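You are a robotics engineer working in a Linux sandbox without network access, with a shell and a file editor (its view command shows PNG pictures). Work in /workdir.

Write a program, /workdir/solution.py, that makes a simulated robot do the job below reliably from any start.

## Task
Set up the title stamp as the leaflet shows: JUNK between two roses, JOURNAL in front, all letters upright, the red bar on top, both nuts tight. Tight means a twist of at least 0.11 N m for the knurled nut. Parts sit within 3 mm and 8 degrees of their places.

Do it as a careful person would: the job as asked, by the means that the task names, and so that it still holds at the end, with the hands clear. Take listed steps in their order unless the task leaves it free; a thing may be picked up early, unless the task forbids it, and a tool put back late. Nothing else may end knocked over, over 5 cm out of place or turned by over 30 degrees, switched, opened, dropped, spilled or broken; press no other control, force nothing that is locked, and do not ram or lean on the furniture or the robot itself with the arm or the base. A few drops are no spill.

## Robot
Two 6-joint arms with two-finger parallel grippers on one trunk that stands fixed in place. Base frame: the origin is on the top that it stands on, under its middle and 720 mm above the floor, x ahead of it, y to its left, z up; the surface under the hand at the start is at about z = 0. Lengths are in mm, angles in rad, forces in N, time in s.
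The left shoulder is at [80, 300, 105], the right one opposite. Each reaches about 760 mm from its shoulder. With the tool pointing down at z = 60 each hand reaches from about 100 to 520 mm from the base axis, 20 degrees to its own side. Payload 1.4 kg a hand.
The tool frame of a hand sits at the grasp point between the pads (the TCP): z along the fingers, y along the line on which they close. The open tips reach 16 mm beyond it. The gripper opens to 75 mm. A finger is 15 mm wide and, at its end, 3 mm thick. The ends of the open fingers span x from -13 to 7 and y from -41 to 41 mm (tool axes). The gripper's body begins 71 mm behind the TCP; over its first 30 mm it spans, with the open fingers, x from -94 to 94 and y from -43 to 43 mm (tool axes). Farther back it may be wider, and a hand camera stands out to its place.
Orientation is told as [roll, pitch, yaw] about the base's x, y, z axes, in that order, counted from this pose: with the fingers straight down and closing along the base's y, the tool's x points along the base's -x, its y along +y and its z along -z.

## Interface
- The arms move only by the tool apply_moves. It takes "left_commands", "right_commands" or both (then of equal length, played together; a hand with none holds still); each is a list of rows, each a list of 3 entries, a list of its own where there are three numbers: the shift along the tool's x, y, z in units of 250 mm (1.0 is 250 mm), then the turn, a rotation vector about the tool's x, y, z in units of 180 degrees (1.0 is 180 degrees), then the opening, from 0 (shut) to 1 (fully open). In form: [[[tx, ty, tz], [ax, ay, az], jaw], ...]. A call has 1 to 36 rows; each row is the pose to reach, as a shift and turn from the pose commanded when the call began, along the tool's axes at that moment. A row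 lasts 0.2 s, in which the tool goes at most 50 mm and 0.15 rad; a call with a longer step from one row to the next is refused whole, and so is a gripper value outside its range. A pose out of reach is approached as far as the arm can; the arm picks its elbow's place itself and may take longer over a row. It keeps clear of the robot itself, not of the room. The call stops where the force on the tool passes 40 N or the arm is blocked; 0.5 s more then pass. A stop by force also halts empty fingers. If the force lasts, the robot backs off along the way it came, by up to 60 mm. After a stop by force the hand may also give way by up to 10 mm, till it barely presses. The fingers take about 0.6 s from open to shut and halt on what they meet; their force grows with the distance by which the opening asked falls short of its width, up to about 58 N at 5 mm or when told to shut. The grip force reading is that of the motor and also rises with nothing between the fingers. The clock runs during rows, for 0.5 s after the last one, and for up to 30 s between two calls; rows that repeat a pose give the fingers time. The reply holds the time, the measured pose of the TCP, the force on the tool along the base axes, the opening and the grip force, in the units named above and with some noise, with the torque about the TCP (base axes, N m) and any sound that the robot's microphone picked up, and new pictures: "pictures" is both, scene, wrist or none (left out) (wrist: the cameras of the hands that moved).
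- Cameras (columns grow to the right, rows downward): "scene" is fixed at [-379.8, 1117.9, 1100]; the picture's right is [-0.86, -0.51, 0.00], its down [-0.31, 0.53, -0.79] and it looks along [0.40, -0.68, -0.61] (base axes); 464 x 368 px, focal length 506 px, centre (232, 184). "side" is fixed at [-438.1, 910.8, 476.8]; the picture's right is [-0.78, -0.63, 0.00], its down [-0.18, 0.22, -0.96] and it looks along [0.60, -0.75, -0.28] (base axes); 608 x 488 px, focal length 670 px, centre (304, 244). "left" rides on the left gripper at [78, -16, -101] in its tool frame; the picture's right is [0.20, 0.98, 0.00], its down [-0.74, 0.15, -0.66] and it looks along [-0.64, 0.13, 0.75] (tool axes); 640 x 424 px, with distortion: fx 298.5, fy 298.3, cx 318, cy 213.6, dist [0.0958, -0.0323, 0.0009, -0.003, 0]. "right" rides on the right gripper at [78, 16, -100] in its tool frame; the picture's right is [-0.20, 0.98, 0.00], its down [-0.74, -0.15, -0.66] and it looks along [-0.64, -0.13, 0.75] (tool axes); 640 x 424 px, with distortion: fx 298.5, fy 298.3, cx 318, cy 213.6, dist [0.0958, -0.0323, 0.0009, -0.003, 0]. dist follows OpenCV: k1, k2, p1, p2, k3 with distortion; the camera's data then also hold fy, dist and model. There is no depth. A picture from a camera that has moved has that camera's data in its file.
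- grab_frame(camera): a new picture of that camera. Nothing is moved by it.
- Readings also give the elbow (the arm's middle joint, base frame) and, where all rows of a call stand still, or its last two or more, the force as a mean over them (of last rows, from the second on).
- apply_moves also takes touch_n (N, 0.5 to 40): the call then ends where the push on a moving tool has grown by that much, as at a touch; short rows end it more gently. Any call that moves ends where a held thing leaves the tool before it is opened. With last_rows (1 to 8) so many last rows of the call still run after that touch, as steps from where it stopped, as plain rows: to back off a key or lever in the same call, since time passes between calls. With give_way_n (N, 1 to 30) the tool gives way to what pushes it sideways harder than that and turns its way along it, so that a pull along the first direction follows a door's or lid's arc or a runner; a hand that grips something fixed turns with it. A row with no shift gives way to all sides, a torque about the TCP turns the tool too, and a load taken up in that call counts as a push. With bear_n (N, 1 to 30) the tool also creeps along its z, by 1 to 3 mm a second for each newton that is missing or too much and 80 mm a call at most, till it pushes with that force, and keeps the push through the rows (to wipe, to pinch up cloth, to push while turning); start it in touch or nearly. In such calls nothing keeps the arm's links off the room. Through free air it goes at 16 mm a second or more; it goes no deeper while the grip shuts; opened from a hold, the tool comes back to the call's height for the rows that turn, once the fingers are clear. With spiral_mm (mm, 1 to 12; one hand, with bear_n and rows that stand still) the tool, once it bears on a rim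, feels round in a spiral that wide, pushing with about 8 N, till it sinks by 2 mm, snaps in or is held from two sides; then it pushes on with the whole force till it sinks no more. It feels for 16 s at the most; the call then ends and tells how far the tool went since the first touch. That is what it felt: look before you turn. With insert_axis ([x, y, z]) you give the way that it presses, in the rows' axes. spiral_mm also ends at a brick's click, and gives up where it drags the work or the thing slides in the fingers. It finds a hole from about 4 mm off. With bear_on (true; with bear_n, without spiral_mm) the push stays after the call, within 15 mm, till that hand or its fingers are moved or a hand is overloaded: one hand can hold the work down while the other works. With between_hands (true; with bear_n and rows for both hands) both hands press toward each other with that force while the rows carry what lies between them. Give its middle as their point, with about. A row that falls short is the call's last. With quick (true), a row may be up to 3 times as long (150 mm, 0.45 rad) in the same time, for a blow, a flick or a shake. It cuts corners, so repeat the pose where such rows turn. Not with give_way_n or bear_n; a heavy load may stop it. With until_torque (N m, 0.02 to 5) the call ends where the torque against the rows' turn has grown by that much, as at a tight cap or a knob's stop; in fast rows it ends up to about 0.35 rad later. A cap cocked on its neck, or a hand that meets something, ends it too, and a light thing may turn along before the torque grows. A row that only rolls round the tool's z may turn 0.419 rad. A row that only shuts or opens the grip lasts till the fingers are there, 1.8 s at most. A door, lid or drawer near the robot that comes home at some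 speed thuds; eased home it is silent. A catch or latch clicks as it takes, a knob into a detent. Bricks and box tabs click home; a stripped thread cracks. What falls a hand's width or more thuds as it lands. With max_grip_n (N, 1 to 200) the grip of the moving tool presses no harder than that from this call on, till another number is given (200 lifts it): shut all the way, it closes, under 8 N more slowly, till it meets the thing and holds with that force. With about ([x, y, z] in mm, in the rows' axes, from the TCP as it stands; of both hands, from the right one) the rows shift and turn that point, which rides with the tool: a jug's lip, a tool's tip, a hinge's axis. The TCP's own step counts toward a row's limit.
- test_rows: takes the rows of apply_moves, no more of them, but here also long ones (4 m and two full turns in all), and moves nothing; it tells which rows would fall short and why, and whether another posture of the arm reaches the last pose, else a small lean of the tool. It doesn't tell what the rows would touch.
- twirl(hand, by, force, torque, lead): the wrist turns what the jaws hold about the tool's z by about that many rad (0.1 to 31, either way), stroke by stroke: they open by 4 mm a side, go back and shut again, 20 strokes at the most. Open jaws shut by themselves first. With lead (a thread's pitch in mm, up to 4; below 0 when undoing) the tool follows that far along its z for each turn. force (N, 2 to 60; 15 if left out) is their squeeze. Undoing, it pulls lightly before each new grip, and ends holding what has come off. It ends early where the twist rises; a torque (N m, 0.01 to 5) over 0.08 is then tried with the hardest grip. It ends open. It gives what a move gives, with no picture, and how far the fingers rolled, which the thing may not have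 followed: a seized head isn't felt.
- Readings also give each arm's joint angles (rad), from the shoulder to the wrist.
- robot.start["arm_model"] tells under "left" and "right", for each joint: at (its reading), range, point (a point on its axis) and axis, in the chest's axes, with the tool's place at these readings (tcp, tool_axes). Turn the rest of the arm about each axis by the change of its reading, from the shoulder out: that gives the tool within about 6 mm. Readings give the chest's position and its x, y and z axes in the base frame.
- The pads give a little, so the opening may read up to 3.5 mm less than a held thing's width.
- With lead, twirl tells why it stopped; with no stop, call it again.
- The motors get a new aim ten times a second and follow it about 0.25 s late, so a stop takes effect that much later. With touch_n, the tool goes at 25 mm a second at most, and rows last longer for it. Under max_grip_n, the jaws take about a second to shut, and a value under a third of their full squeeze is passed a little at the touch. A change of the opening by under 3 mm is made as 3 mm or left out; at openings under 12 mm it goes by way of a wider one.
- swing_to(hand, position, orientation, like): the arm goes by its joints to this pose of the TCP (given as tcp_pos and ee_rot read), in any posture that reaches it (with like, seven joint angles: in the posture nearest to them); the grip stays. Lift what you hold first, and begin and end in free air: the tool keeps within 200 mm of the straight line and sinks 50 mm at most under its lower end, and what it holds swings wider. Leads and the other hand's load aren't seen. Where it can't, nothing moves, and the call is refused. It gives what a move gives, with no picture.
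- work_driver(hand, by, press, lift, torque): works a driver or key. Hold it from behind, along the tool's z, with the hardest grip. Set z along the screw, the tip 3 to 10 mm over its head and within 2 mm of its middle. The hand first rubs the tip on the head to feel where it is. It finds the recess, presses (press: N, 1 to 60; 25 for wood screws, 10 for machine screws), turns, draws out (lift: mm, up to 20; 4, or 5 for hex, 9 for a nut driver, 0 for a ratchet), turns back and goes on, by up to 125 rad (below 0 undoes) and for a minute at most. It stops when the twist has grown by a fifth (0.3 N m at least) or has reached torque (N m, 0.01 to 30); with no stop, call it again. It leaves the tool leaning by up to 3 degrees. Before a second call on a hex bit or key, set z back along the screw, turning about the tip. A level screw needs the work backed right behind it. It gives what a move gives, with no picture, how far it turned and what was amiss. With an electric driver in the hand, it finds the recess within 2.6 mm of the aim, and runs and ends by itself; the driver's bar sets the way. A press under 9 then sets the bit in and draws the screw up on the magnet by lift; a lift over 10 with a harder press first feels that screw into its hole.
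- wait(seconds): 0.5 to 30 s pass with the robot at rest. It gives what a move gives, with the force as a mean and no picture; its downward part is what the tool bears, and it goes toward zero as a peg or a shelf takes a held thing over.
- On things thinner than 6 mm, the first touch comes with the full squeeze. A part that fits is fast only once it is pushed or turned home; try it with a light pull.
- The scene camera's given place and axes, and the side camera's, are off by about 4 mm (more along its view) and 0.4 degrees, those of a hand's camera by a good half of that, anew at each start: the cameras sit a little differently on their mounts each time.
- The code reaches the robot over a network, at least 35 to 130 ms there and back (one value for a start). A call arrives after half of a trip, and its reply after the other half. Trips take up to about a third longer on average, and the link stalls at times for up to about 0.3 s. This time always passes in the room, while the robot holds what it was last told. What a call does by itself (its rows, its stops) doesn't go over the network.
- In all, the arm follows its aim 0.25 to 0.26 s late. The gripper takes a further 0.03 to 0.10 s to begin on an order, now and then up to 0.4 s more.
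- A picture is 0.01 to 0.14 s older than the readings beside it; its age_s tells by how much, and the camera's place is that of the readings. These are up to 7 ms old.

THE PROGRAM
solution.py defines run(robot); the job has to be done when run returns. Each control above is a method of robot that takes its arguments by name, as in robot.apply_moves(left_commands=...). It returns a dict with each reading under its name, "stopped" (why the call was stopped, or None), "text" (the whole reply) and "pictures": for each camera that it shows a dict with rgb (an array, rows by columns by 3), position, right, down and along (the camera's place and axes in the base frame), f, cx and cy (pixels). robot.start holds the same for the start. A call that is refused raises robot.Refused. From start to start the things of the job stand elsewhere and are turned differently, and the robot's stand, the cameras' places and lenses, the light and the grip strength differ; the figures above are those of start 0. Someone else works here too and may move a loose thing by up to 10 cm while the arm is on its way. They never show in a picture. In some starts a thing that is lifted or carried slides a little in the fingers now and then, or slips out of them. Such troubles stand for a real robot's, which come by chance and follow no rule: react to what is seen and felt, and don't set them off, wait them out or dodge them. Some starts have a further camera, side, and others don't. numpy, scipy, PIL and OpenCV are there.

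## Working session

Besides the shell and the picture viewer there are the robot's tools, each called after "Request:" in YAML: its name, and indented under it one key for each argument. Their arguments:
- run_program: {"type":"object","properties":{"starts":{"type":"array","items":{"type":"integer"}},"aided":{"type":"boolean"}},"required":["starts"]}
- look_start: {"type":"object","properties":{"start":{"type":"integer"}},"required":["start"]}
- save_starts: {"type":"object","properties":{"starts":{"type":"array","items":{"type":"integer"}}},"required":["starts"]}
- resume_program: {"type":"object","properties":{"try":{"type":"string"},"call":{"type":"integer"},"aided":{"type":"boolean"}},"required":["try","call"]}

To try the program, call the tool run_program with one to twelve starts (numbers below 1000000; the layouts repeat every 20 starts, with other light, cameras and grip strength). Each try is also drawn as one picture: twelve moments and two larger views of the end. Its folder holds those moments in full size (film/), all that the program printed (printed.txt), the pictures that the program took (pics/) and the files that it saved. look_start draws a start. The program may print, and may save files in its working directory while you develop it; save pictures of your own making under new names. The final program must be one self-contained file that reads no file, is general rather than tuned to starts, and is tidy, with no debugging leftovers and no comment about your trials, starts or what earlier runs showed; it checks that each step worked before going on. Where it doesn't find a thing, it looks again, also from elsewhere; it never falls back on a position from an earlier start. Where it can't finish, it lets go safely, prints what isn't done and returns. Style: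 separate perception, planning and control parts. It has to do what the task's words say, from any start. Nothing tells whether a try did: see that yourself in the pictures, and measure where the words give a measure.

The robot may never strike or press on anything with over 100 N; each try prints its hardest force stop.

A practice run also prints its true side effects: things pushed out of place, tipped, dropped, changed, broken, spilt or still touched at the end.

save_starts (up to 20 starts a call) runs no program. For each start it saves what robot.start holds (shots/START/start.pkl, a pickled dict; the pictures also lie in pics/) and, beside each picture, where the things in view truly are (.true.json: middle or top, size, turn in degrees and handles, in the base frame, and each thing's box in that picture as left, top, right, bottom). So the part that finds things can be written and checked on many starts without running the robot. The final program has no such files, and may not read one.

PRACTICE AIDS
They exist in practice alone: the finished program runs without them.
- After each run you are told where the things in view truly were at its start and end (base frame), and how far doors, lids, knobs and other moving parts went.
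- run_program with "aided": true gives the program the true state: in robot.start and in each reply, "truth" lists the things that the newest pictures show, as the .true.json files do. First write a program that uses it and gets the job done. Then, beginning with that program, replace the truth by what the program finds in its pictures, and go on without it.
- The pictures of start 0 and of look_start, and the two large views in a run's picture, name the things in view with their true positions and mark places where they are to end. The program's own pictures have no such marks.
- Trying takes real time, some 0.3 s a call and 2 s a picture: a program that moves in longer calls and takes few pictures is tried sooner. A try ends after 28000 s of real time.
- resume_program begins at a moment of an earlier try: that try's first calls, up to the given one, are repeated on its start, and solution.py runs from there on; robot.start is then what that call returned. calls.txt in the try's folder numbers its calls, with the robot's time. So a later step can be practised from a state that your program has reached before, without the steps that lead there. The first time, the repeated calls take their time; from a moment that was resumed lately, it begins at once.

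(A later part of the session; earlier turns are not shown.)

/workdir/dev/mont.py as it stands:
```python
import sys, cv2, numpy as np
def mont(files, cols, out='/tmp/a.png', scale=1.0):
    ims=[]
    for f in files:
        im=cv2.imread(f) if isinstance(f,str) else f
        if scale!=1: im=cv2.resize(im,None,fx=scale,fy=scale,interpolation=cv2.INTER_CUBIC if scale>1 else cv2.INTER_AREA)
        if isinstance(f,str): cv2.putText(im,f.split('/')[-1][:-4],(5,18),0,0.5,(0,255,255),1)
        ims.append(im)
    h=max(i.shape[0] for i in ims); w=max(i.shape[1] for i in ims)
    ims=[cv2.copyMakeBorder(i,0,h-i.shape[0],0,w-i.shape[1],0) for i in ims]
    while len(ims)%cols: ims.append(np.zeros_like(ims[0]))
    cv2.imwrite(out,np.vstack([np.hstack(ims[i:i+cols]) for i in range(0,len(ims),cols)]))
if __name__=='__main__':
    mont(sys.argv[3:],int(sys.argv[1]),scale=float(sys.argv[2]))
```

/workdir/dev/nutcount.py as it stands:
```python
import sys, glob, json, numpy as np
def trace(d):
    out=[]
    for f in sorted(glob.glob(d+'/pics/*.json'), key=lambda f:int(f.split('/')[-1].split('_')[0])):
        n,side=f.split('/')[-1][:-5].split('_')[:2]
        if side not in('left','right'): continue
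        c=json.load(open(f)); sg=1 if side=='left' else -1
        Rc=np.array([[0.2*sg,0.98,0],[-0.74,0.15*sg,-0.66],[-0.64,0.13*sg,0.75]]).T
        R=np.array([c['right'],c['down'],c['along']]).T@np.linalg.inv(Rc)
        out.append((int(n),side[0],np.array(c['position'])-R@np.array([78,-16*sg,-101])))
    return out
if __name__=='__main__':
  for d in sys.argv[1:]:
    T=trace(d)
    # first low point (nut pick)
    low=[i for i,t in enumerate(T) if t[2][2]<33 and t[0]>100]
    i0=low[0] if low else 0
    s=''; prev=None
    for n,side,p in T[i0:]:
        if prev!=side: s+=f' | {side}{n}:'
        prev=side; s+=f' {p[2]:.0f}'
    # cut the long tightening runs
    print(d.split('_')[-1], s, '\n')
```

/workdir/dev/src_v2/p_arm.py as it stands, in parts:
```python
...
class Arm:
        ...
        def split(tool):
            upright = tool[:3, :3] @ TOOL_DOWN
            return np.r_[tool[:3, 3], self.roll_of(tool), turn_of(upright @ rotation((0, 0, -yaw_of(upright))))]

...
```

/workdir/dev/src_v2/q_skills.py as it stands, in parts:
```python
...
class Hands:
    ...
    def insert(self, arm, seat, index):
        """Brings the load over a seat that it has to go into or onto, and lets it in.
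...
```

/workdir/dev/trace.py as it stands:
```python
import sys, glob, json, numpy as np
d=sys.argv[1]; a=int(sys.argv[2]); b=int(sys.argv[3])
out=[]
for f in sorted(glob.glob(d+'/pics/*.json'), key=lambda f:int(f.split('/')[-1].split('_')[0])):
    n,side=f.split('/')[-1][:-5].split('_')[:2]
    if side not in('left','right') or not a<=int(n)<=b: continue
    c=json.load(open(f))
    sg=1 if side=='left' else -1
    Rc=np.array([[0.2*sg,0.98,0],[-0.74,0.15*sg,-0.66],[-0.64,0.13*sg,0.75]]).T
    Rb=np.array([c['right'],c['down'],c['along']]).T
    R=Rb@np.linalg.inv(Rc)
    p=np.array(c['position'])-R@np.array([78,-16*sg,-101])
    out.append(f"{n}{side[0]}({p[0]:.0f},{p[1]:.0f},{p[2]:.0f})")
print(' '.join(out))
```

Request:
run_program:
  starts: [1120,1121,1122,1123,1124,1125,1126,1127,1128,1129]

```text
start 1120: the program ran to its end; ended at 824 s after 441 calls; force stops 0; side effects: none; picture: runs/035_start1120/film.png
truly, at the start (base frame, mm): rose stamp middle [310.0, 325.0, 27.0], turned -90.0 degrees; letter j stamp middle [250.0, 325.0, 27.0], turned -90.0 degrees; letter u stamp middle [250.0, -265.0, 27.0], turned 0.0 degrees; letter n stamp middle [250.0, 225.0, 27.0], turned 0.0 degrees; letter k stamp middle [310.0, -265.0, 27.0], turned -90.0 degrees; rose stamp middle [250.0, -165.0, 27.0], turned -180.0 degrees; letter j stamp middle [250.0, -215.0, 27.0], turned -90.0 degrees; letter o stamp middle [250.0, 275.0, 27.0], turned -90.0 degrees; letter u stamp middle [310.0, 175.0, 27.0], turned -180.0 degrees; letter r stamp middle [310.0, -115.0, 27.0], turned -90.0 degrees; letter n stamp middle [310.0, 275.0, 27.0], turned 0.0 degrees; letter a stamp middle [250.0, 175.0, 27.0], turned -90.0 degrees; letter l stamp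 middle [310.0, -165.0, 27.0], turned -90.0 degrees; pressure bar middle [385.0, 30.0, 31.0], turned -90.0 degrees; knurled nut middle [380.0, 186.0, 12.0], turned -90.0 degrees; knurled nut middle [380.0, -126.0, 12.0], turned -90.0 degrees
truly, at the end (base frame, mm): rose stamp middle [296.0, 77.0, 27.0], turned -90.0 degrees; letter j stamp middle [254.0, 87.0, 27.0], turned -90.0 degrees; letter u stamp middle [296.0, 40.0, 27.0], turned -90.0 degrees; letter n stamp middle [296.0, 21.0, 27.0], turned -90.0 degrees; letter k stamp middle [296.0, 1.0, 27.0], turned -90.0 degrees; rose stamp middle [296.0, -17.0, 27.0], turned -90.0 degrees; letter j stamp middle [296.0, 58.0, 27.0], turned -90.0 degrees; letter o stamp middle [254.0, 68.0, 27.0], turned -90.0 degrees; letter u stamp middle [254.0, 49.0, 27.0], turned -90.0 degrees; letter r stamp middle [254.0, 30.0, 27.0], turned -90.0 degrees; letter n stamp middle [254.0, 11.0, 27.0], turned -90.0 degrees; letter a stamp middle [254.0, -8.0, 27.0], turned -90.0 degrees; letter l stamp middle [254.0, -27.0, 27.0], turned -90.0 degrees; pressure bar middle [275.0, 29.0, 65.0], turned -90.0 degrees; knurled nut middle [276.0, 112.0, 59.0], turned -128.0 degrees; knurled nut middle [275.0, -52.0, 59.0], turned -39.0 degrees
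The title stamp is set up.

start 1121: the program ran to its end; ended at 771 s after 432 calls; force stops 0; side effects: none; picture: runs/035_start1121/film.png
truly, at the start (base frame, mm): rose stamp middle [310.0, 325.0, 27.0], turned -90.0 degrees; letter j stamp middle [250.0, 325.0, 27.0], turned -90.0 degrees; letter u stamp middle [250.0, -265.0, 27.0], turned 0.0 degrees; letter n stamp middle [250.0, 225.0, 27.0], turned 0.0 degrees; letter k stamp middle [310.0, -265.0, 27.0], turned -90.0 degrees; rose stamp middle [250.0, -165.0, 27.0], turned -180.0 degrees; letter j stamp middle [250.0, -215.0, 27.0], turned -90.0 degrees; letter o stamp middle [250.0, 275.0, 27.0], turned -90.0 degrees; letter u stamp middle [310.0, 175.0, 27.0], turned -180.0 degrees; letter r stamp middle [310.0, -115.0, 27.0], turned -90.0 degrees; letter n stamp middle [310.0, 275.0, 27.0], turned 0.0 degrees; letter a stamp middle [250.0, 175.0, 27.0], turned -90.0 degrees; letter l stamp middle [310.0, -165.0, 27.0], turned -90.0 degrees; pressure bar middle [385.0, 30.0, 31.0], turned -90.0 degrees; knurled nut middle [380.0, 186.0, 12.0], turned -90.0 degrees; knurled nut middle [380.0, -126.0, 12.0], turned -90.0 degrees
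truly, at the end (base frame, mm): rose stamp middle [296.0, 77.0, 27.0], turned -90.0 degrees; letter j stamp middle [254.0, 87.0, 27.0], turned -90.0 degrees; letter u stamp middle [296.0, 39.0, 27.0], turned -90.0 degrees; letter n stamp middle [296.0, 20.0, 27.0], turned -90.0 degrees; letter k stamp middle [296.0, 1.0, 27.0], turned -90.0 degrees; rose stamp middle [296.0, -18.0, 27.0], turned -90.0 degrees; letter j stamp middle [296.0, 59.0, 27.0], turned -90.0 degrees; letter o stamp middle [254.0, 68.0, 27.0], turned -90.0 degrees; letter u stamp middle [254.0, 49.0, 27.0], turned -90.0 degrees; letter r stamp middle [254.0, 30.0, 27.0], turned -90.0 degrees; letter n stamp middle [254.0, 11.0, 27.0], turned -90.0 degrees; letter a stamp middle [254.0, -8.0, 27.0], turned -90.0 degrees; letter l stamp middle [254.0, -27.0, 27.0], turned -90.0 degrees; pressure bar middle [275.0, 30.0, 65.0], turned -90.0 degrees; knurled nut middle [275.0, 112.0, 59.0], turned -125.0 degrees; knurled nut middle [274.0, -52.0, 59.0], turned -69.0 degrees
The title stamp is set up.

start 1122: the program ran to its end; ended at 710 s after 393 calls; force stops 0; side effects: none; picture: runs/035_start1122/film.png
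truly, at the start (base frame, mm): rose stamp middle [310.0, 275.0, 27.0], turned -90.0 degrees; letter j stamp middle [250.0, 275.0, 27.0], turned -90.0 degrees; letter u stamp middle [250.0, -315.0, 27.0], turned 0.0 degrees; letter n stamp middle [250.0, 175.0, 27.0], turned 0.0 degrees; letter k stamp middle [310.0, -315.0, 27.0], turned -90.0 degrees; rose stamp middle [250.0, -215.0, 27.0], turned -180.0 degrees; letter j stamp middle [250.0, -265.0, 27.0], turned -90.0 degrees; letter o stamp middle [250.0, 225.0, 27.0], turned -90.0 degrees; letter u stamp middle [310.0, 125.0, 27.0], turned -180.0 degrees; letter r stamp middle [310.0, -165.0, 27.0], turned -90.0 degrees; letter n stamp middle [310.0, 225.0, 27.0], turned 0.0 degrees; letter a stamp middle [250.0, 125.0, 27.0], turned -90.0 degrees; letter l stamp middle [310.0, -215.0, 27.0], turned -90.0 degrees; pressure bar middle [385.0, -20.0, 31.0], turned -90.0 degrees; knurled nut middle [372.0, 118.0, 12.0], turned -57.0 degrees; knurled nut middle [380.0, -176.0, 12.0], turned -90.0 degrees
truly, at the end (base frame, mm): rose stamp middle [296.0, 28.0, 27.0], turned 180.0 degrees; letter j stamp middle [254.0, 37.0, 27.0], turned -90.0 degrees; letter u stamp middle [296.0, -11.0, 27.0], turned -90.0 degrees; letter n stamp middle [296.0, -30.0, 27.0], turned -90.0 degrees; letter k stamp middle [296.0, -49.0, 27.0], turned -90.0 degrees; rose stamp middle [296.0, -68.0, 27.0], turned 180.0 degrees; letter j stamp middle [296.0, 8.0, 27.0], turned -90.0 degrees; letter o stamp middle [254.0, 18.0, 27.0], turned -90.0 degrees; letter u stamp middle [254.0, -1.0, 27.0], turned -90.0 degrees; letter n stamp middle [254.0, -39.0, 27.0], turned -90.0 degrees; letter a stamp middle [254.0, -58.0, 27.0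], turned -89.0 degrees; letter l stamp middle [254.0, -77.0, 27.0], turned -90.0 degrees; pressure bar middle [275.0, -20.0, 65.0], turned -90.0 degrees; knurled nut middle [276.0, 62.0, 59.0], turned -90.0 degrees; knurled nut middle [275.0, -102.0, 59.0], turned -35.0 degrees; letter m stamp middle [310.0, -265.0, 27.0], turned 180.0 degrees
The title stamp is set up.

start 1123: the program ran to its end; ended at 755 s after 441 calls; force stops 0; side effects: none; picture: runs/035_start1123/film.png
truly, at the start (base frame, mm): rose stamp middle [310.0, 225.0, 27.0], turned -90.0 degrees; letter j stamp middle [250.0, 225.0, 27.0], turned -90.0 degrees; letter u stamp middle [250.0, -365.0, 27.0], turned 0.0 degrees; letter n stamp middle [250.0, 125.0, 27.0], turned 0.0 degrees; letter k stamp middle [310.0, -365.0, 27.0], turned -90.0 degrees; rose stamp middle [250.0, -265.0, 27.0], turned -180.0 degrees; letter j stamp middle [250.0, -315.0, 27.0], turned -90.0 degrees; letter o stamp middle [250.0, 175.0, 27.0], turned -90.0 degrees; letter u stamp middle [310.0, 75.0, 27.0], turned -180.0 degrees; letter r stamp middle [310.0, -215.0, 27.0], turned -90.0 degrees; letter n stamp middle [310.0, 175.0, 27.0], turned 0.0 degrees; letter a stamp middle [250.0, 75.0, 27.0], turned -90.0 degrees; letter l stamp middle [310.0, -265.0, 27.0], turned -90.0 degrees; pressure bar middle [385.0, -70.0, 31.0], turned -90.0 degrees; knurled nut middle [380.0, 86.0, 12.0], turned -90.0 degrees; knurled nut middle [380.0, -226.0, 12.0], turned -90.0 degrees
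truly, at the end (base frame, mm): rose stamp middle [296.0, -23.0, 27.0], turned 180.0 degrees; letter j stamp middle [254.0, -13.0, 27.0], turned -90.0 degrees; letter u stamp middle [254.0, -51.0, 27.0], turned -90.0 degrees; letter n stamp middle [296.0, -80.0, 27.0], turned -90.0 degrees; letter k stamp middle [295.0, -99.0, 27.0], turned -90.0 degrees; rose stamp middle [296.0, -118.0, 27.0], turned 180.0 degrees; letter j stamp middle [295.0, -42.0, 27.0], turned -90.0 degrees; letter o stamp middle [254.0, -32.0, 27.0], turned -90.0 degrees; letter u stamp middle [296.0, -61.0, 27.0], turned -90.0 degrees; letter r stamp middle [254.0, -70.0, 27.0], turned -90.0 degrees; letter n stamp middle [254.0, -90.0, 27.0], turned -90.0 degrees; letter a stamp middle [253.0, -108.0, 27.0], turned -90.0 degrees; letter l stamp middle [254.0, -127.0, 27.0], turned -90.0 degrees; pressure bar middle [274.0, -71.0, 65.0], turned -90.0 degrees; knurled nut middle [275.0, 11.0, 59.0], turned -94.0 degrees; knurled nut middle [274.0, -153.0, 59.0], turned -65.0 degrees
The title stamp is set up.

start 1124: the program ran to its end; ended at 761 s after 436 calls; force stops 0; side effects: none; picture: runs/035_start1124/film.png
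truly, at the start (base frame, mm): rose stamp middle [310.0, 275.0, 27.0], turned -90.0 degrees; letter j stamp middle [250.0, 275.0, 27.0], turned -90.0 degrees; letter u stamp middle [250.0, -315.0, 27.0], turned 0.0 degrees; letter n stamp middle [250.0, 175.0, 27.0], turned 0.0 degrees; letter k stamp middle [310.0, -315.0, 27.0], turned -90.0 degrees; rose stamp middle [250.0, -215.0, 27.0], turned -180.0 degrees; letter j stamp middle [250.0, -265.0, 27.0], turned -90.0 degrees; letter o stamp middle [250.0, 225.0, 27.0], turned -90.0 degrees; letter u stamp middle [310.0, 125.0, 27.0], turned -180.0 degrees; letter r stamp middle [310.0, -165.0, 27.0], turned -90.0 degrees; letter n stamp middle [310.0, 225.0, 27.0], turned 0.0 degrees; letter a stamp middle [250.0, 125.0, 27.0], turned -90.0 degrees; letter l stamp middle [310.0, -215.0, 27.0], turned -90.0 degrees; pressure bar middle [385.0, -20.0, 31.0], turned -90.0 degrees; knurled nut middle [383.0, 122.0, 12.0], turned 96.0 degrees; knurled nut middle [380.0, -176.0, 12.0], turned -90.0 degrees
truly, at the end (base frame, mm): rose stamp middle [296.0, 28.0, 27.0], turned 180.0 degrees; letter j stamp middle [296.0, 8.0, 27.0], turned -90.0 degrees; letter u stamp middle [254.0, -1.0, 27.0], turned -90.0 degrees; letter n stamp middle [296.0, -29.0, 27.0], turned -90.0 degrees; letter k stamp middle [296.0, -49.0, 27.0], turned -90.0 degrees; rose stamp middle [296.0, -67.0, 27.0], turned -90.0 degrees; letter j stamp middle [254.0, 37.0, 27.0], turned -90.0 degrees; letter o stamp middle [254.0, 18.0, 27.0], turned -90.0 degrees; letter u stamp middle [296.0, -11.0, 27.0], turned -91.0 degrees; letter r stamp middle [254.0, -20.0, 27.0], turned -90.0 degrees; letter n stamp middle [254.0, -39.0, 27.0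], turned -90.0 degrees; letter a stamp middle [254.0, -58.0, 27.0], turned -90.0 degrees; letter l stamp middle [254.0, -77.0, 27.0], turned -90.0 degrees; pressure bar middle [274.0, -19.0, 65.0], turned -90.0 degrees; knurled nut middle [276.0, 62.0, 59.0], turned 87.0 degrees; knurled nut middle [275.0, -102.0, 59.0], turned -36.0 degrees
The title stamp is set up.

start 1125: the program ran to its end; ended at 824 s after 455 calls; force stops 0; side effects: none; picture: runs/035_start1125/film.png
truly, at the start (base frame, mm): rose stamp middle [310.0, 275.0, 27.0], turned -90.0 degrees; letter j stamp middle [250.0, 275.0, 27.0], turned -90.0 degrees; letter u stamp middle [250.0, -315.0, 27.0], turned 0.0 degrees; letter n stamp middle [250.0, 175.0, 27.0], turned 0.0 degrees; letter k stamp middle [310.0, -315.0, 27.0], turned -90.0 degrees; rose stamp middle [250.0, -215.0, 27.0], turned -180.0 degrees; letter j stamp middle [250.0, -265.0, 27.0], turned -90.0 degrees; letter o stamp middle [250.0, 225.0, 27.0], turned -90.0 degrees; letter u stamp middle [310.0, 125.0, 27.0], turned -180.0 degrees; letter r stamp middle [310.0, -165.0, 27.0], turned -90.0 degrees; letter n stamp middle [310.0, 225.0, 27.0], turned 0.0 degrees; letter a stamp middle [250.0, 125.0, 27.0], turned -90.0 degrees; letter l stamp middle [310.0, -215.0, 27.0], turned -90.0 degrees; pressure bar middle [399.0, -112.0, 23.0], turned 60.0 degrees; knurled nut middle [383.0, 126.0, 12.0], turned -176.0 degrees; knurled nut middle [396.0, -187.0, 12.0], turned -179.0 degrees
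truly, at the end (base frame, mm): rose stamp middle [296.0, 27.0, 27.0], turned -90.0 degrees; letter j stamp middle [254.0, 37.0, 27.0], turned -90.0 degrees; letter u stamp middle [296.0, -11.0, 27.0], turned -90.0 degrees; letter n stamp middle [254.0, -40.0, 27.0], turned -90.0 degrees; letter k stamp middle [296.0, -49.0, 27.0], turned -90.0 degrees; rose stamp middle [296.0, -68.0, 27.0], turned -90.0 degrees; letter j stamp middle [296.0, 8.0, 27.0], turned -90.0 degrees; letter o stamp middle [254.0, 18.0, 27.0], turned -90.0 degrees; letter u stamp middle [254.0, -2.0, 27.0], turned -90.0 degrees; letter r stamp middle [254.0, -21.0, 27.0], turned -90.0 degrees; letter n stamp middle [296.0, -30.0, 27.0], turned -90.0 degrees; letter a stamp middle [254.0, -58.0, 27.0], turned -90.0 degrees; letter l stamp middle [254.0, -77.0, 27.0], turned -90.0 degrees; pressure bar middle [276.0, -20.0, 65.0], turned 90.0 degrees; knurled nut middle [276.0, 61.0, 59.0], turned 150.0 degrees; knurled nut middle [276.0, -103.0, 59.0], turned 114.0 degrees
The title stamp is set up.

start 1126: the program ran to its end; ended at 951 s after 499 calls; force stops 0; side effects: none; picture: runs/035_start1126/film.png
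truly, at the start (base frame, mm): rose stamp middle [310.0, 175.0, 27.0], turned -90.0 degrees; letter j stamp middle [250.0, 175.0, 27.0], turned -90.0 degrees; letter u stamp middle [250.0, -415.0, 27.0], turned 0.0 degrees; letter n stamp middle [250.0, 75.0, 27.0], turned 0.0 degrees; letter k stamp middle [310.0, -415.0, 27.0], turned -90.0 degrees; rose stamp middle [250.0, -315.0, 27.0], turned -180.0 degrees; letter j stamp middle [250.0, -365.0, 27.0], turned -90.0 degrees; letter o stamp middle [250.0, 125.0, 27.0], turned -90.0 degrees; letter u stamp middle [310.0, 25.0, 27.0], turned -180.0 degrees; letter r stamp middle [310.0, -265.0, 27.0], turned -90.0 degrees; letter n stamp middle [310.0, 125.0, 27.0], turned 0.0 degrees; letter a stamp middle [250.0, 25.0, 27.0], turned -90.0 degrees; letter l stamp middle [310.0, -315.0, 27.0], turned -90.0 degrees; pressure bar middle [385.0, -120.0, 31.0], turned -90.0 degrees; knurled nut middle [360.0, 19.0, 12.0], turned -15.0 degrees; knurled nut middle [380.0, -276.0, 12.0], turned -90.0 degrees
truly, at the end (base frame, mm): rose stamp middle [296.0, -73.0, 27.0], turned -180.0 degrees; letter j stamp middle [296.0, -92.0, 27.0], turned -90.0 degrees; letter u stamp middle [254.0, -101.0, 27.0], turned -90.0 degrees; letter n stamp middle [254.0, -139.0, 27.0], turned -90.0 degrees; letter k stamp middle [296.0, -149.0, 27.0], turned -90.0 degrees; rose stamp middle [296.0, -168.0, 27.0], turned -90.0 degrees; letter j stamp middle [254.0, -63.0, 27.0], turned -90.0 degrees; letter o stamp middle [254.0, -82.0, 27.0], turned -90.0 degrees; letter u stamp middle [296.0, -111.0, 27.0], turned -90.0 degrees; letter r stamp middle [254.0, -120.0, 27.0], turned -90.0 degrees; letter n stamp middle [296.0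, -130.0, 27.0], turned -90.0 degrees; letter a stamp middle [254.0, -158.0, 27.0], turned -90.0 degrees; letter l stamp middle [254.0, -177.0, 27.0], turned -90.0 degrees; pressure bar middle [276.0, -121.0, 65.0], turned -90.0 degrees; knurled nut middle [276.0, -39.0, 59.0], turned 32.0 degrees; knurled nut middle [276.0, -203.0, 59.0], turned -67.0 degrees
The title stamp is set up.

start 1127: the program ran to its end; ended at 707 s after 398 calls; force stops 0; side effects: none; picture: runs/035_start1127/film.png
truly, at the start (base frame, mm): rose stamp middle [310.0, 275.0, 27.0], turned -90.0 degrees; letter j stamp middle [250.0, 275.0, 27.0], turned -90.0 degrees; letter u stamp middle [250.0, -315.0, 27.0], turned 0.0 degrees; letter n stamp middle [250.0, 175.0, 27.0], turned 0.0 degrees; letter k stamp middle [310.0, -315.0, 27.0], turned -90.0 degrees; rose stamp middle [250.0, -215.0, 27.0], turned -180.0 degrees; letter j stamp middle [250.0, -265.0, 27.0], turned -90.0 degrees; letter o stamp middle [250.0, 225.0, 27.0], turned -90.0 degrees; letter u stamp middle [310.0, 125.0, 27.0], turned -180.0 degrees; letter r stamp middle [310.0, -165.0, 27.0], turned -90.0 degrees; letter n stamp middle [310.0, 225.0, 27.0], turned 0.0 degrees; letter a stamp middle [250.0, 125.0, 27.0], turned -90.0 degrees; letter l stamp middle [310.0, -215.0, 27.0], turned -90.0 degrees; pressure bar middle [397.0, 7.0, 31.0], turned 77.0 degrees; knurled nut middle [380.0, 136.0, 12.0], turned -90.0 degrees; knurled nut middle [380.0, -176.0, 12.0], turned -90.0 degrees
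truly, at the end (base frame, mm): rose stamp middle [296.0, 27.0, 27.0], turned -180.0 degrees; letter j stamp middle [296.0, 8.0, 27.0], turned -90.0 degrees; letter u stamp middle [254.0, -1.0, 27.0], turned -90.0 degrees; letter n stamp middle [296.0, -30.0, 27.0], turned -90.0 degrees; letter k stamp middle [296.0, -49.0, 27.0], turned -90.0 degrees; rose stamp middle [296.0, -68.0, 27.0], turned -90.0 degrees; letter j stamp middle [254.0, 37.0, 27.0], turned -90.0 degrees; letter o stamp middle [254.0, 18.0, 27.0], turned -90.0 degrees; letter u stamp middle [296.0, -11.0, 27.0], turned -90.0 degrees; letter r stamp middle [254.0, -20.0, 27.0], turned -90.0 degrees; letter n stamp middle [254.0, -39.0, 27.0], turned -90.0 degrees; letter a stamp middle [254.0, -58.0, 27.0], turned -90.0 degrees; letter l stamp middle [254.0, -77.0, 27.0], turned -90.0 degrees; pressure bar middle [276.0, -20.0, 65.0], turned 90.0 degrees; knurled nut middle [276.0, 61.0, 59.0], turned -159.0 degrees; knurled nut middle [275.0, -103.0, 59.0], turned -67.0 degrees
The title stamp is set up.

start 1128: the program ran to its end; ended at 721 s after 391 calls; force stops 0; side effects: none; picture: runs/035_start1128/film.png
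truly, at the start (base frame, mm): rose stamp middle [310.0, 325.0, 27.0], turned -90.0 degrees; letter j stamp middle [271.0, 345.0, 27.0], turned -48.0 degrees; letter u stamp middle [250.0, -265.0, 27.0], turned 0.0 degrees; letter n stamp middle [250.0, 225.0, 27.0], turned 0.0 degrees; letter k stamp middle [310.0, -265.0, 27.0], turned -90.0 degrees; rose stamp middle [250.0, -165.0, 27.0], turned -180.0 degrees; letter j stamp middle [250.0, -215.0, 27.0], turned -90.0 degrees; letter o stamp middle [250.0, 275.0, 27.0], turned -90.0 degrees; letter u stamp middle [310.0, 175.0, 27.0], turned -180.0 degrees; letter r stamp middle [310.0, -115.0, 27.0], turned -90.0 degrees; letter n stamp middle [310.0, 275.0, 27.0], turned 0.0 degrees; letter a stamp middle [250.0, 175.0, 27.0], turned -90.0 degrees; letter l stamp middle [310.0, -165.0, 27.0], turned -90.0 degrees; pressure bar middle [386.0, 58.0, 31.0], turned -95.0 degrees; knurled nut middle [380.0, 186.0, 12.0], turned -90.0 degrees; knurled nut middle [366.0, -118.0, 12.0], turned 110.0 degrees
truly, at the end (base frame, mm): rose stamp middle [296.0, 78.0, 27.0], turned -90.0 degrees; letter j stamp middle [254.0, 87.0, 27.0], turned -90.0 degrees; letter u stamp middle [296.0, 40.0, 27.0], turned -90.0 degrees; letter n stamp middle [297.0, 20.0, 27.0], turned -90.0 degrees; letter k stamp middle [296.0, 1.0, 27.0], turned -90.0 degrees; rose stamp middle [296.0, -17.0, 27.0], turned -90.0 degrees; letter j stamp middle [296.0, 58.0, 27.0], turned -90.0 degrees; letter o stamp middle [254.0, 68.0, 27.0], turned -90.0 degrees; letter u stamp middle [254.0, 49.0, 27.0], turned -90.0 degrees; letter r stamp middle [254.0, 30.0, 27.0], turned -90.0 degrees; letter n stamp middle [255.0, 11.0, 27.0], turned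 -90.0 degrees; letter a stamp middle [254.0, -8.0, 27.0], turned -90.0 degrees; letter l stamp middle [254.0, -27.0, 27.0], turned -90.0 degrees; pressure bar middle [276.0, 31.0, 65.0], turned -90.0 degrees; knurled nut middle [276.0, 112.0, 59.0], turned -127.0 degrees; knurled nut middle [276.0, -52.0, 59.0], turned 134.0 degrees
The title stamp is set up.

start 1129: the program ran to its end; ended at 3177 s after 1034 calls; force stops 0; side effects: none; picture: runs/035_start1129/film.png
truly, at the start (base frame, mm): rose stamp middle [310.0, 275.0, 27.0], turned -90.0 degrees; letter j stamp middle [250.0, 275.0, 27.0], turned -90.0 degrees; letter u stamp middle [250.0, -315.0, 27.0], turned 0.0 degrees; letter n stamp middle [250.0, 175.0, 27.0], turned 0.0 degrees; letter k stamp middle [310.0, -315.0, 27.0], turned -90.0 degrees; rose stamp middle [250.0, -215.0, 27.0], turned -180.0 degrees; letter j stamp middle [250.0, -265.0, 27.0], turned -90.0 degrees; letter o stamp middle [250.0, 225.0, 27.0], turned -90.0 degrees; letter u stamp middle [310.0, 125.0, 27.0], turned -180.0 degrees; letter r stamp middle [310.0, -165.0, 27.0], turned -90.0 degrees; letter n stamp middle [310.0, 225.0, 27.0], turned 0.0 degrees; letter a stamp middle [250.0, 125.0, 27.0], turned -90.0 degrees; letter l stamp middle [310.0, -215.0, 27.0], turned -90.0 degrees; pressure bar middle [397.0, -125.0, 28.0], turned -76.0 degrees; knurled nut middle [380.0, 136.0, 12.0], turned -90.0 degrees; knurled nut middle [380.0, -176.0, 12.0], turned -90.0 degrees
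truly, at the end (base frame, mm): rose stamp middle [296.0, 28.0, 27.0], turned 180.0 degrees; letter j stamp middle [254.0, 37.0, 27.0], turned -90.0 degrees; letter u stamp middle [296.0, -10.0, 27.0], turned -90.0 degrees; letter n stamp middle [296.0, -29.0, 27.0], turned -90.0 degrees; letter k stamp middle [296.0, -48.0, 27.0], turned -90.0 degrees; rose stamp middle [296.0, -67.0, 27.0], turned -90.0 degrees; letter j stamp middle [296.0, 9.0, 27.0], turned -90.0 degrees; letter o stamp middle [254.0, 18.0, 27.0], turned -90.0 degrees; letter u stamp middle [254.0, -1.0, 27.0], turned -90.0 degrees; letter r stamp middle [254.0, -20.0, 27.0], turned -90.0 degrees; letter n stamp middle [254.0, -39.0, 27.0], turned -90.0 degrees; letter a stamp middle [254.0, -58.0, 27.0], turned -90.0 degrees; letter l stamp middle [254.0, -77.0, 27.0], turned -90.0 degrees; pressure bar middle [275.0, -19.0, 65.0], turned -90.0 degrees; knurled nut middle [276.0, 63.0, 59.0], turned 169.0 degrees; knurled nut middle [275.0, -101.0, 59.0], turned -37.0 degrees
The title stamp is set up.
```

```bash
cd /workdir; python3 - <<'EOF'
import sys; sys.path.insert(0,'dev')
from nutcount import trace
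T=trace('runs/035_start1129')
print(len(T))
s='';prev=None
for n,side,p in T:
    if p[2]<100: s+=f' {n}{side}({p[0]:.0f},{p[1]:.0f},{p[2]:.0f})'
    elif prev is not None and prev<100: s+=' ^\n'
    prev=p[2]
import re
for l in s.split('\n'):
    w=l.split()
    print(len(w)-1, ' '.join(w[:2]),'...',' '.join(w[-3:-1]))
EOF
```

```text
693
3 18l(305,277,79) 19l(307,276,53) ... 19l(307,276,53) 20l(307,275,52)
12 27l(294,32,74) 28l(295,32,72) ... 45r(249,-269,53) 47r(249,-269,53)
7 52r(291,8,76) 53r(291,8,74) ... 72r(251,-318,51) 74r(251,-318,51)
7 78r(201,-14,68) 79r(198,-13,67) ... 88l(205,-19,55) 89l(205,-20,55)
7 93l(296,-10,73) 94l(295,-10,54) ... 101l(249,175,53) 102l(250,174,53)
8 106l(294,-26,71) 107l(296,-30,74) ... 116r(310,-322,52) 117r(309,-322,51)
7 120r(290,-49,72) 122r(291,-47,72) ... 129r(244,-212,54) 130r(244,-213,53)
6 135r(290,-68,73) 136r(291,-68,54) ... 143l(250,276,53) 144l(250,275,52)
12 148l(251,35,74) 150l(252,35,71) ... 161l(251,226,54) 162l(250,227,53)
8 166l(255,22,75) 167l(256,19,74) ... 180l(310,129,53) 181l(311,129,52)
7 184l(199,11,65) 186l(199,10,64) ... 192l(204,10,55) 193l(205,9,55)
10 197l(252,2,73) 198l(254,0,74) ... 208r(308,-166,53) 210r(308,-165,53)
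6 213r(247,-18,73) 215r(248,-19,55) ... 220l(308,225,54) 221l(309,225,54)
12 225l(254,-35,75) 226l(252,-37,76) ... 238r(241,130,62) 240r(241,129,61)
5 243r(248,-60,78) 244r(250,-59,75) ... 246r(248,-59,70) 248r(248,-60,69)
5 251r(249,-59,77) 253r(249,-59,69) ... 255r(249,-60,68) 257r(250,-58,94)
1 295r(251,-48,91) ^ ... 295r(251,-48,91)
1 315r(248,-48,93) ^ ... 315r(248,-48,93)
1 352r(251,-49,92) ^ ... 352r(251,-49,92)
3 827r(304,-214,76) 828r(305,-214,53) ... 828r(305,-214,53) 829r(305,-214,52)
3 832r(245,-71,74) 833r(245,-71,55) ... 833r(245,-71,55) 835r(244,-71,79)
7 841l(251,-35,83) 842l(253,-34,56) ... 846l(255,-33,58) 848l(254,-34,58)
4 851l(252,-29,78) 852l(254,-32,78) ... 853l(254,-34,57) 856l(256,-34,83)
4 867r(393,-124,73) 868r(393,-124,45) ... 869r(393,-123,43) 870r(393,-124,67)
1 878r(265,-12,82) ^ ... 878r(265,-12,82)
1 883l(379,134,49) ^ ... 883l(379,134,49)
4 889l(387,225,51) 890l(387,222,24) ... 891l(387,222,23) 892l(388,222,45)
7 894l(274,64,87) 895l(277,62,87) ... 899l(275,61,86) 900l(275,61,78)
40 903l(277,61,95) 904l(275,61,80) ... 999l(300,50,73) 1000l(298,52,76)
8 1003l(275,62,93) 1004l(273,60,74) ... 1016l(275,61,74) 1020l(275,61,74)
11 1023r(379,-174,52) 1024r(380,-175,22) ... 1032r(270,-96,84) 1033r(270,-96,75)
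30 1036r(269,-99,98) 1037r(271,-95,79) ... 1103r(271,-97,74) 1108r(270,-96,73)
-1  ... 
```

View /workdir/runs/035_start1129/film.png

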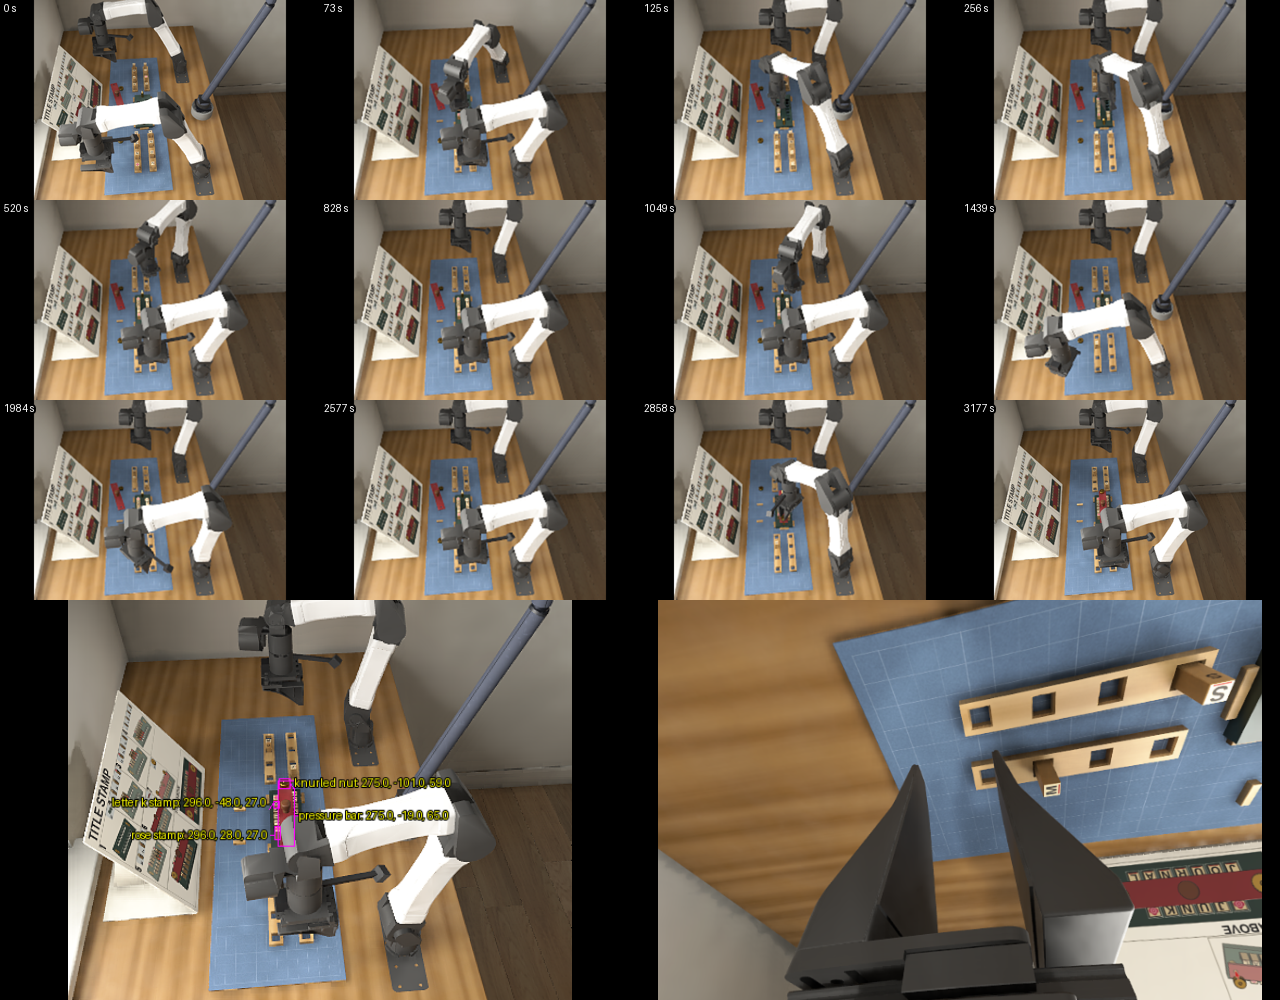

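```bash
cd /workdir && python3 dev/trace.py runs/035_start1129 222 262; echo; python3 dev/trace.py runs/035_start1129 822 860; cat dev/crop.py; python3 dev/crop.py runs/035_start1129 /tmp/a.png 4 180,100,480,330 1.05 228 231 233 234 237 238 240 241 242 243 246 248 251 255 257 258
```

```text
222l(310,226,104) 223l(257,-36,109) 225l(254,-35,75) 226l(252,-37,76) 227l(253,-38,77) 228l(253,-37,76) 229l(253,-37,57) 231l(254,-39,83) 233r(242,125,84) 235r(242,125,58) 236r(242,127,60) 237r(242,128,59) 238r(241,130,62) 240r(241,129,61) 241r(241,130,112) 242r(248,-60,106) 243r(248,-60,78) 244r(250,-59,75) 245r(249,-59,75) 246r(248,-59,70) 248r(248,-60,69) 249r(247,-63,103) 250r(250,-60,108) 251r(249,-59,77) 253r(249,-59,69) 254r(249,-59,68) 255r(249,-60,68) 257r(250,-58,94) 259r(251,-57,121) 260r(247,-50,131) 261r(248,-59,130) 262r(250,-59,130)

822r(244,-57,130) 823r(248,-58,130) 825r(248,-58,130) 827r(304,-214,76) 828r(305,-214,53) 829r(305,-214,52) 830r(307,-214,101) 831r(246,-74,106) 832r(245,-71,74) 833r(245,-71,55) 835r(244,-71,79) 837l(273,16,129) 839r(266,-50,135) 841l(251,-35,83) 842l(253,-34,56) 843l(255,-34,52) 844l(255,-36,56) 845l(254,-35,56) 846l(255,-33,58) 848l(254,-34,58) 849l(256,-35,108) 850l(255,-33,107) 851l(252,-29,78) 852l(254,-32,78) 853l(254,-34,57) 856l(256,-34,83) 858r(247,-53,132) 859r(244,-55,131) 860r(249,-60,129)
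import sys, glob, cv2, numpy as np
sys.path.insert(0,'dev')
from mont import mont
d=sys.argv[1]; out=sys.argv[2]; cols=int(sys.argv[3]); x0,y0,x1,y1=map(int,sys.argv[4].split(',')); sc=float(sys.argv[5])
ims=[]
for n in sys.argv[6:]:
    f=glob.glob(f'{d}/pics/{int(n):03d}_*.png')[0]
    im=cv2.resize(cv2.imread(f)[y0:y1,x0:x1],None,fx=sc,fy=sc,interpolation=cv2.INTER_CUBIC)
    cv2.putText(im,f.split('/')[-1][:-4],(5,16),0,0.5,(0,255,255),1); ims.append(im)
mont(ims,cols,out)Traceback (most recent call last):
  File "/workdir/dev/crop.py", line 7, in <module>
    f=glob.glob(f'{d}/pics/{int(n):03d}_*.png')[0]
      ~~~~~~~~~~~~~~~~~~~~~~~~~~~~~~~~~~~~~~~~~^^^
IndexError: list index out of range
```

```bash
cd /workdir && python3 dev/crop.py runs/035_start1129 /tmp/a.png 4 180,100,480,330 1.05 231 233 235 236 237 238 240 241 242 243 246 248 251 255 257 259
```

```text
(no output)
```

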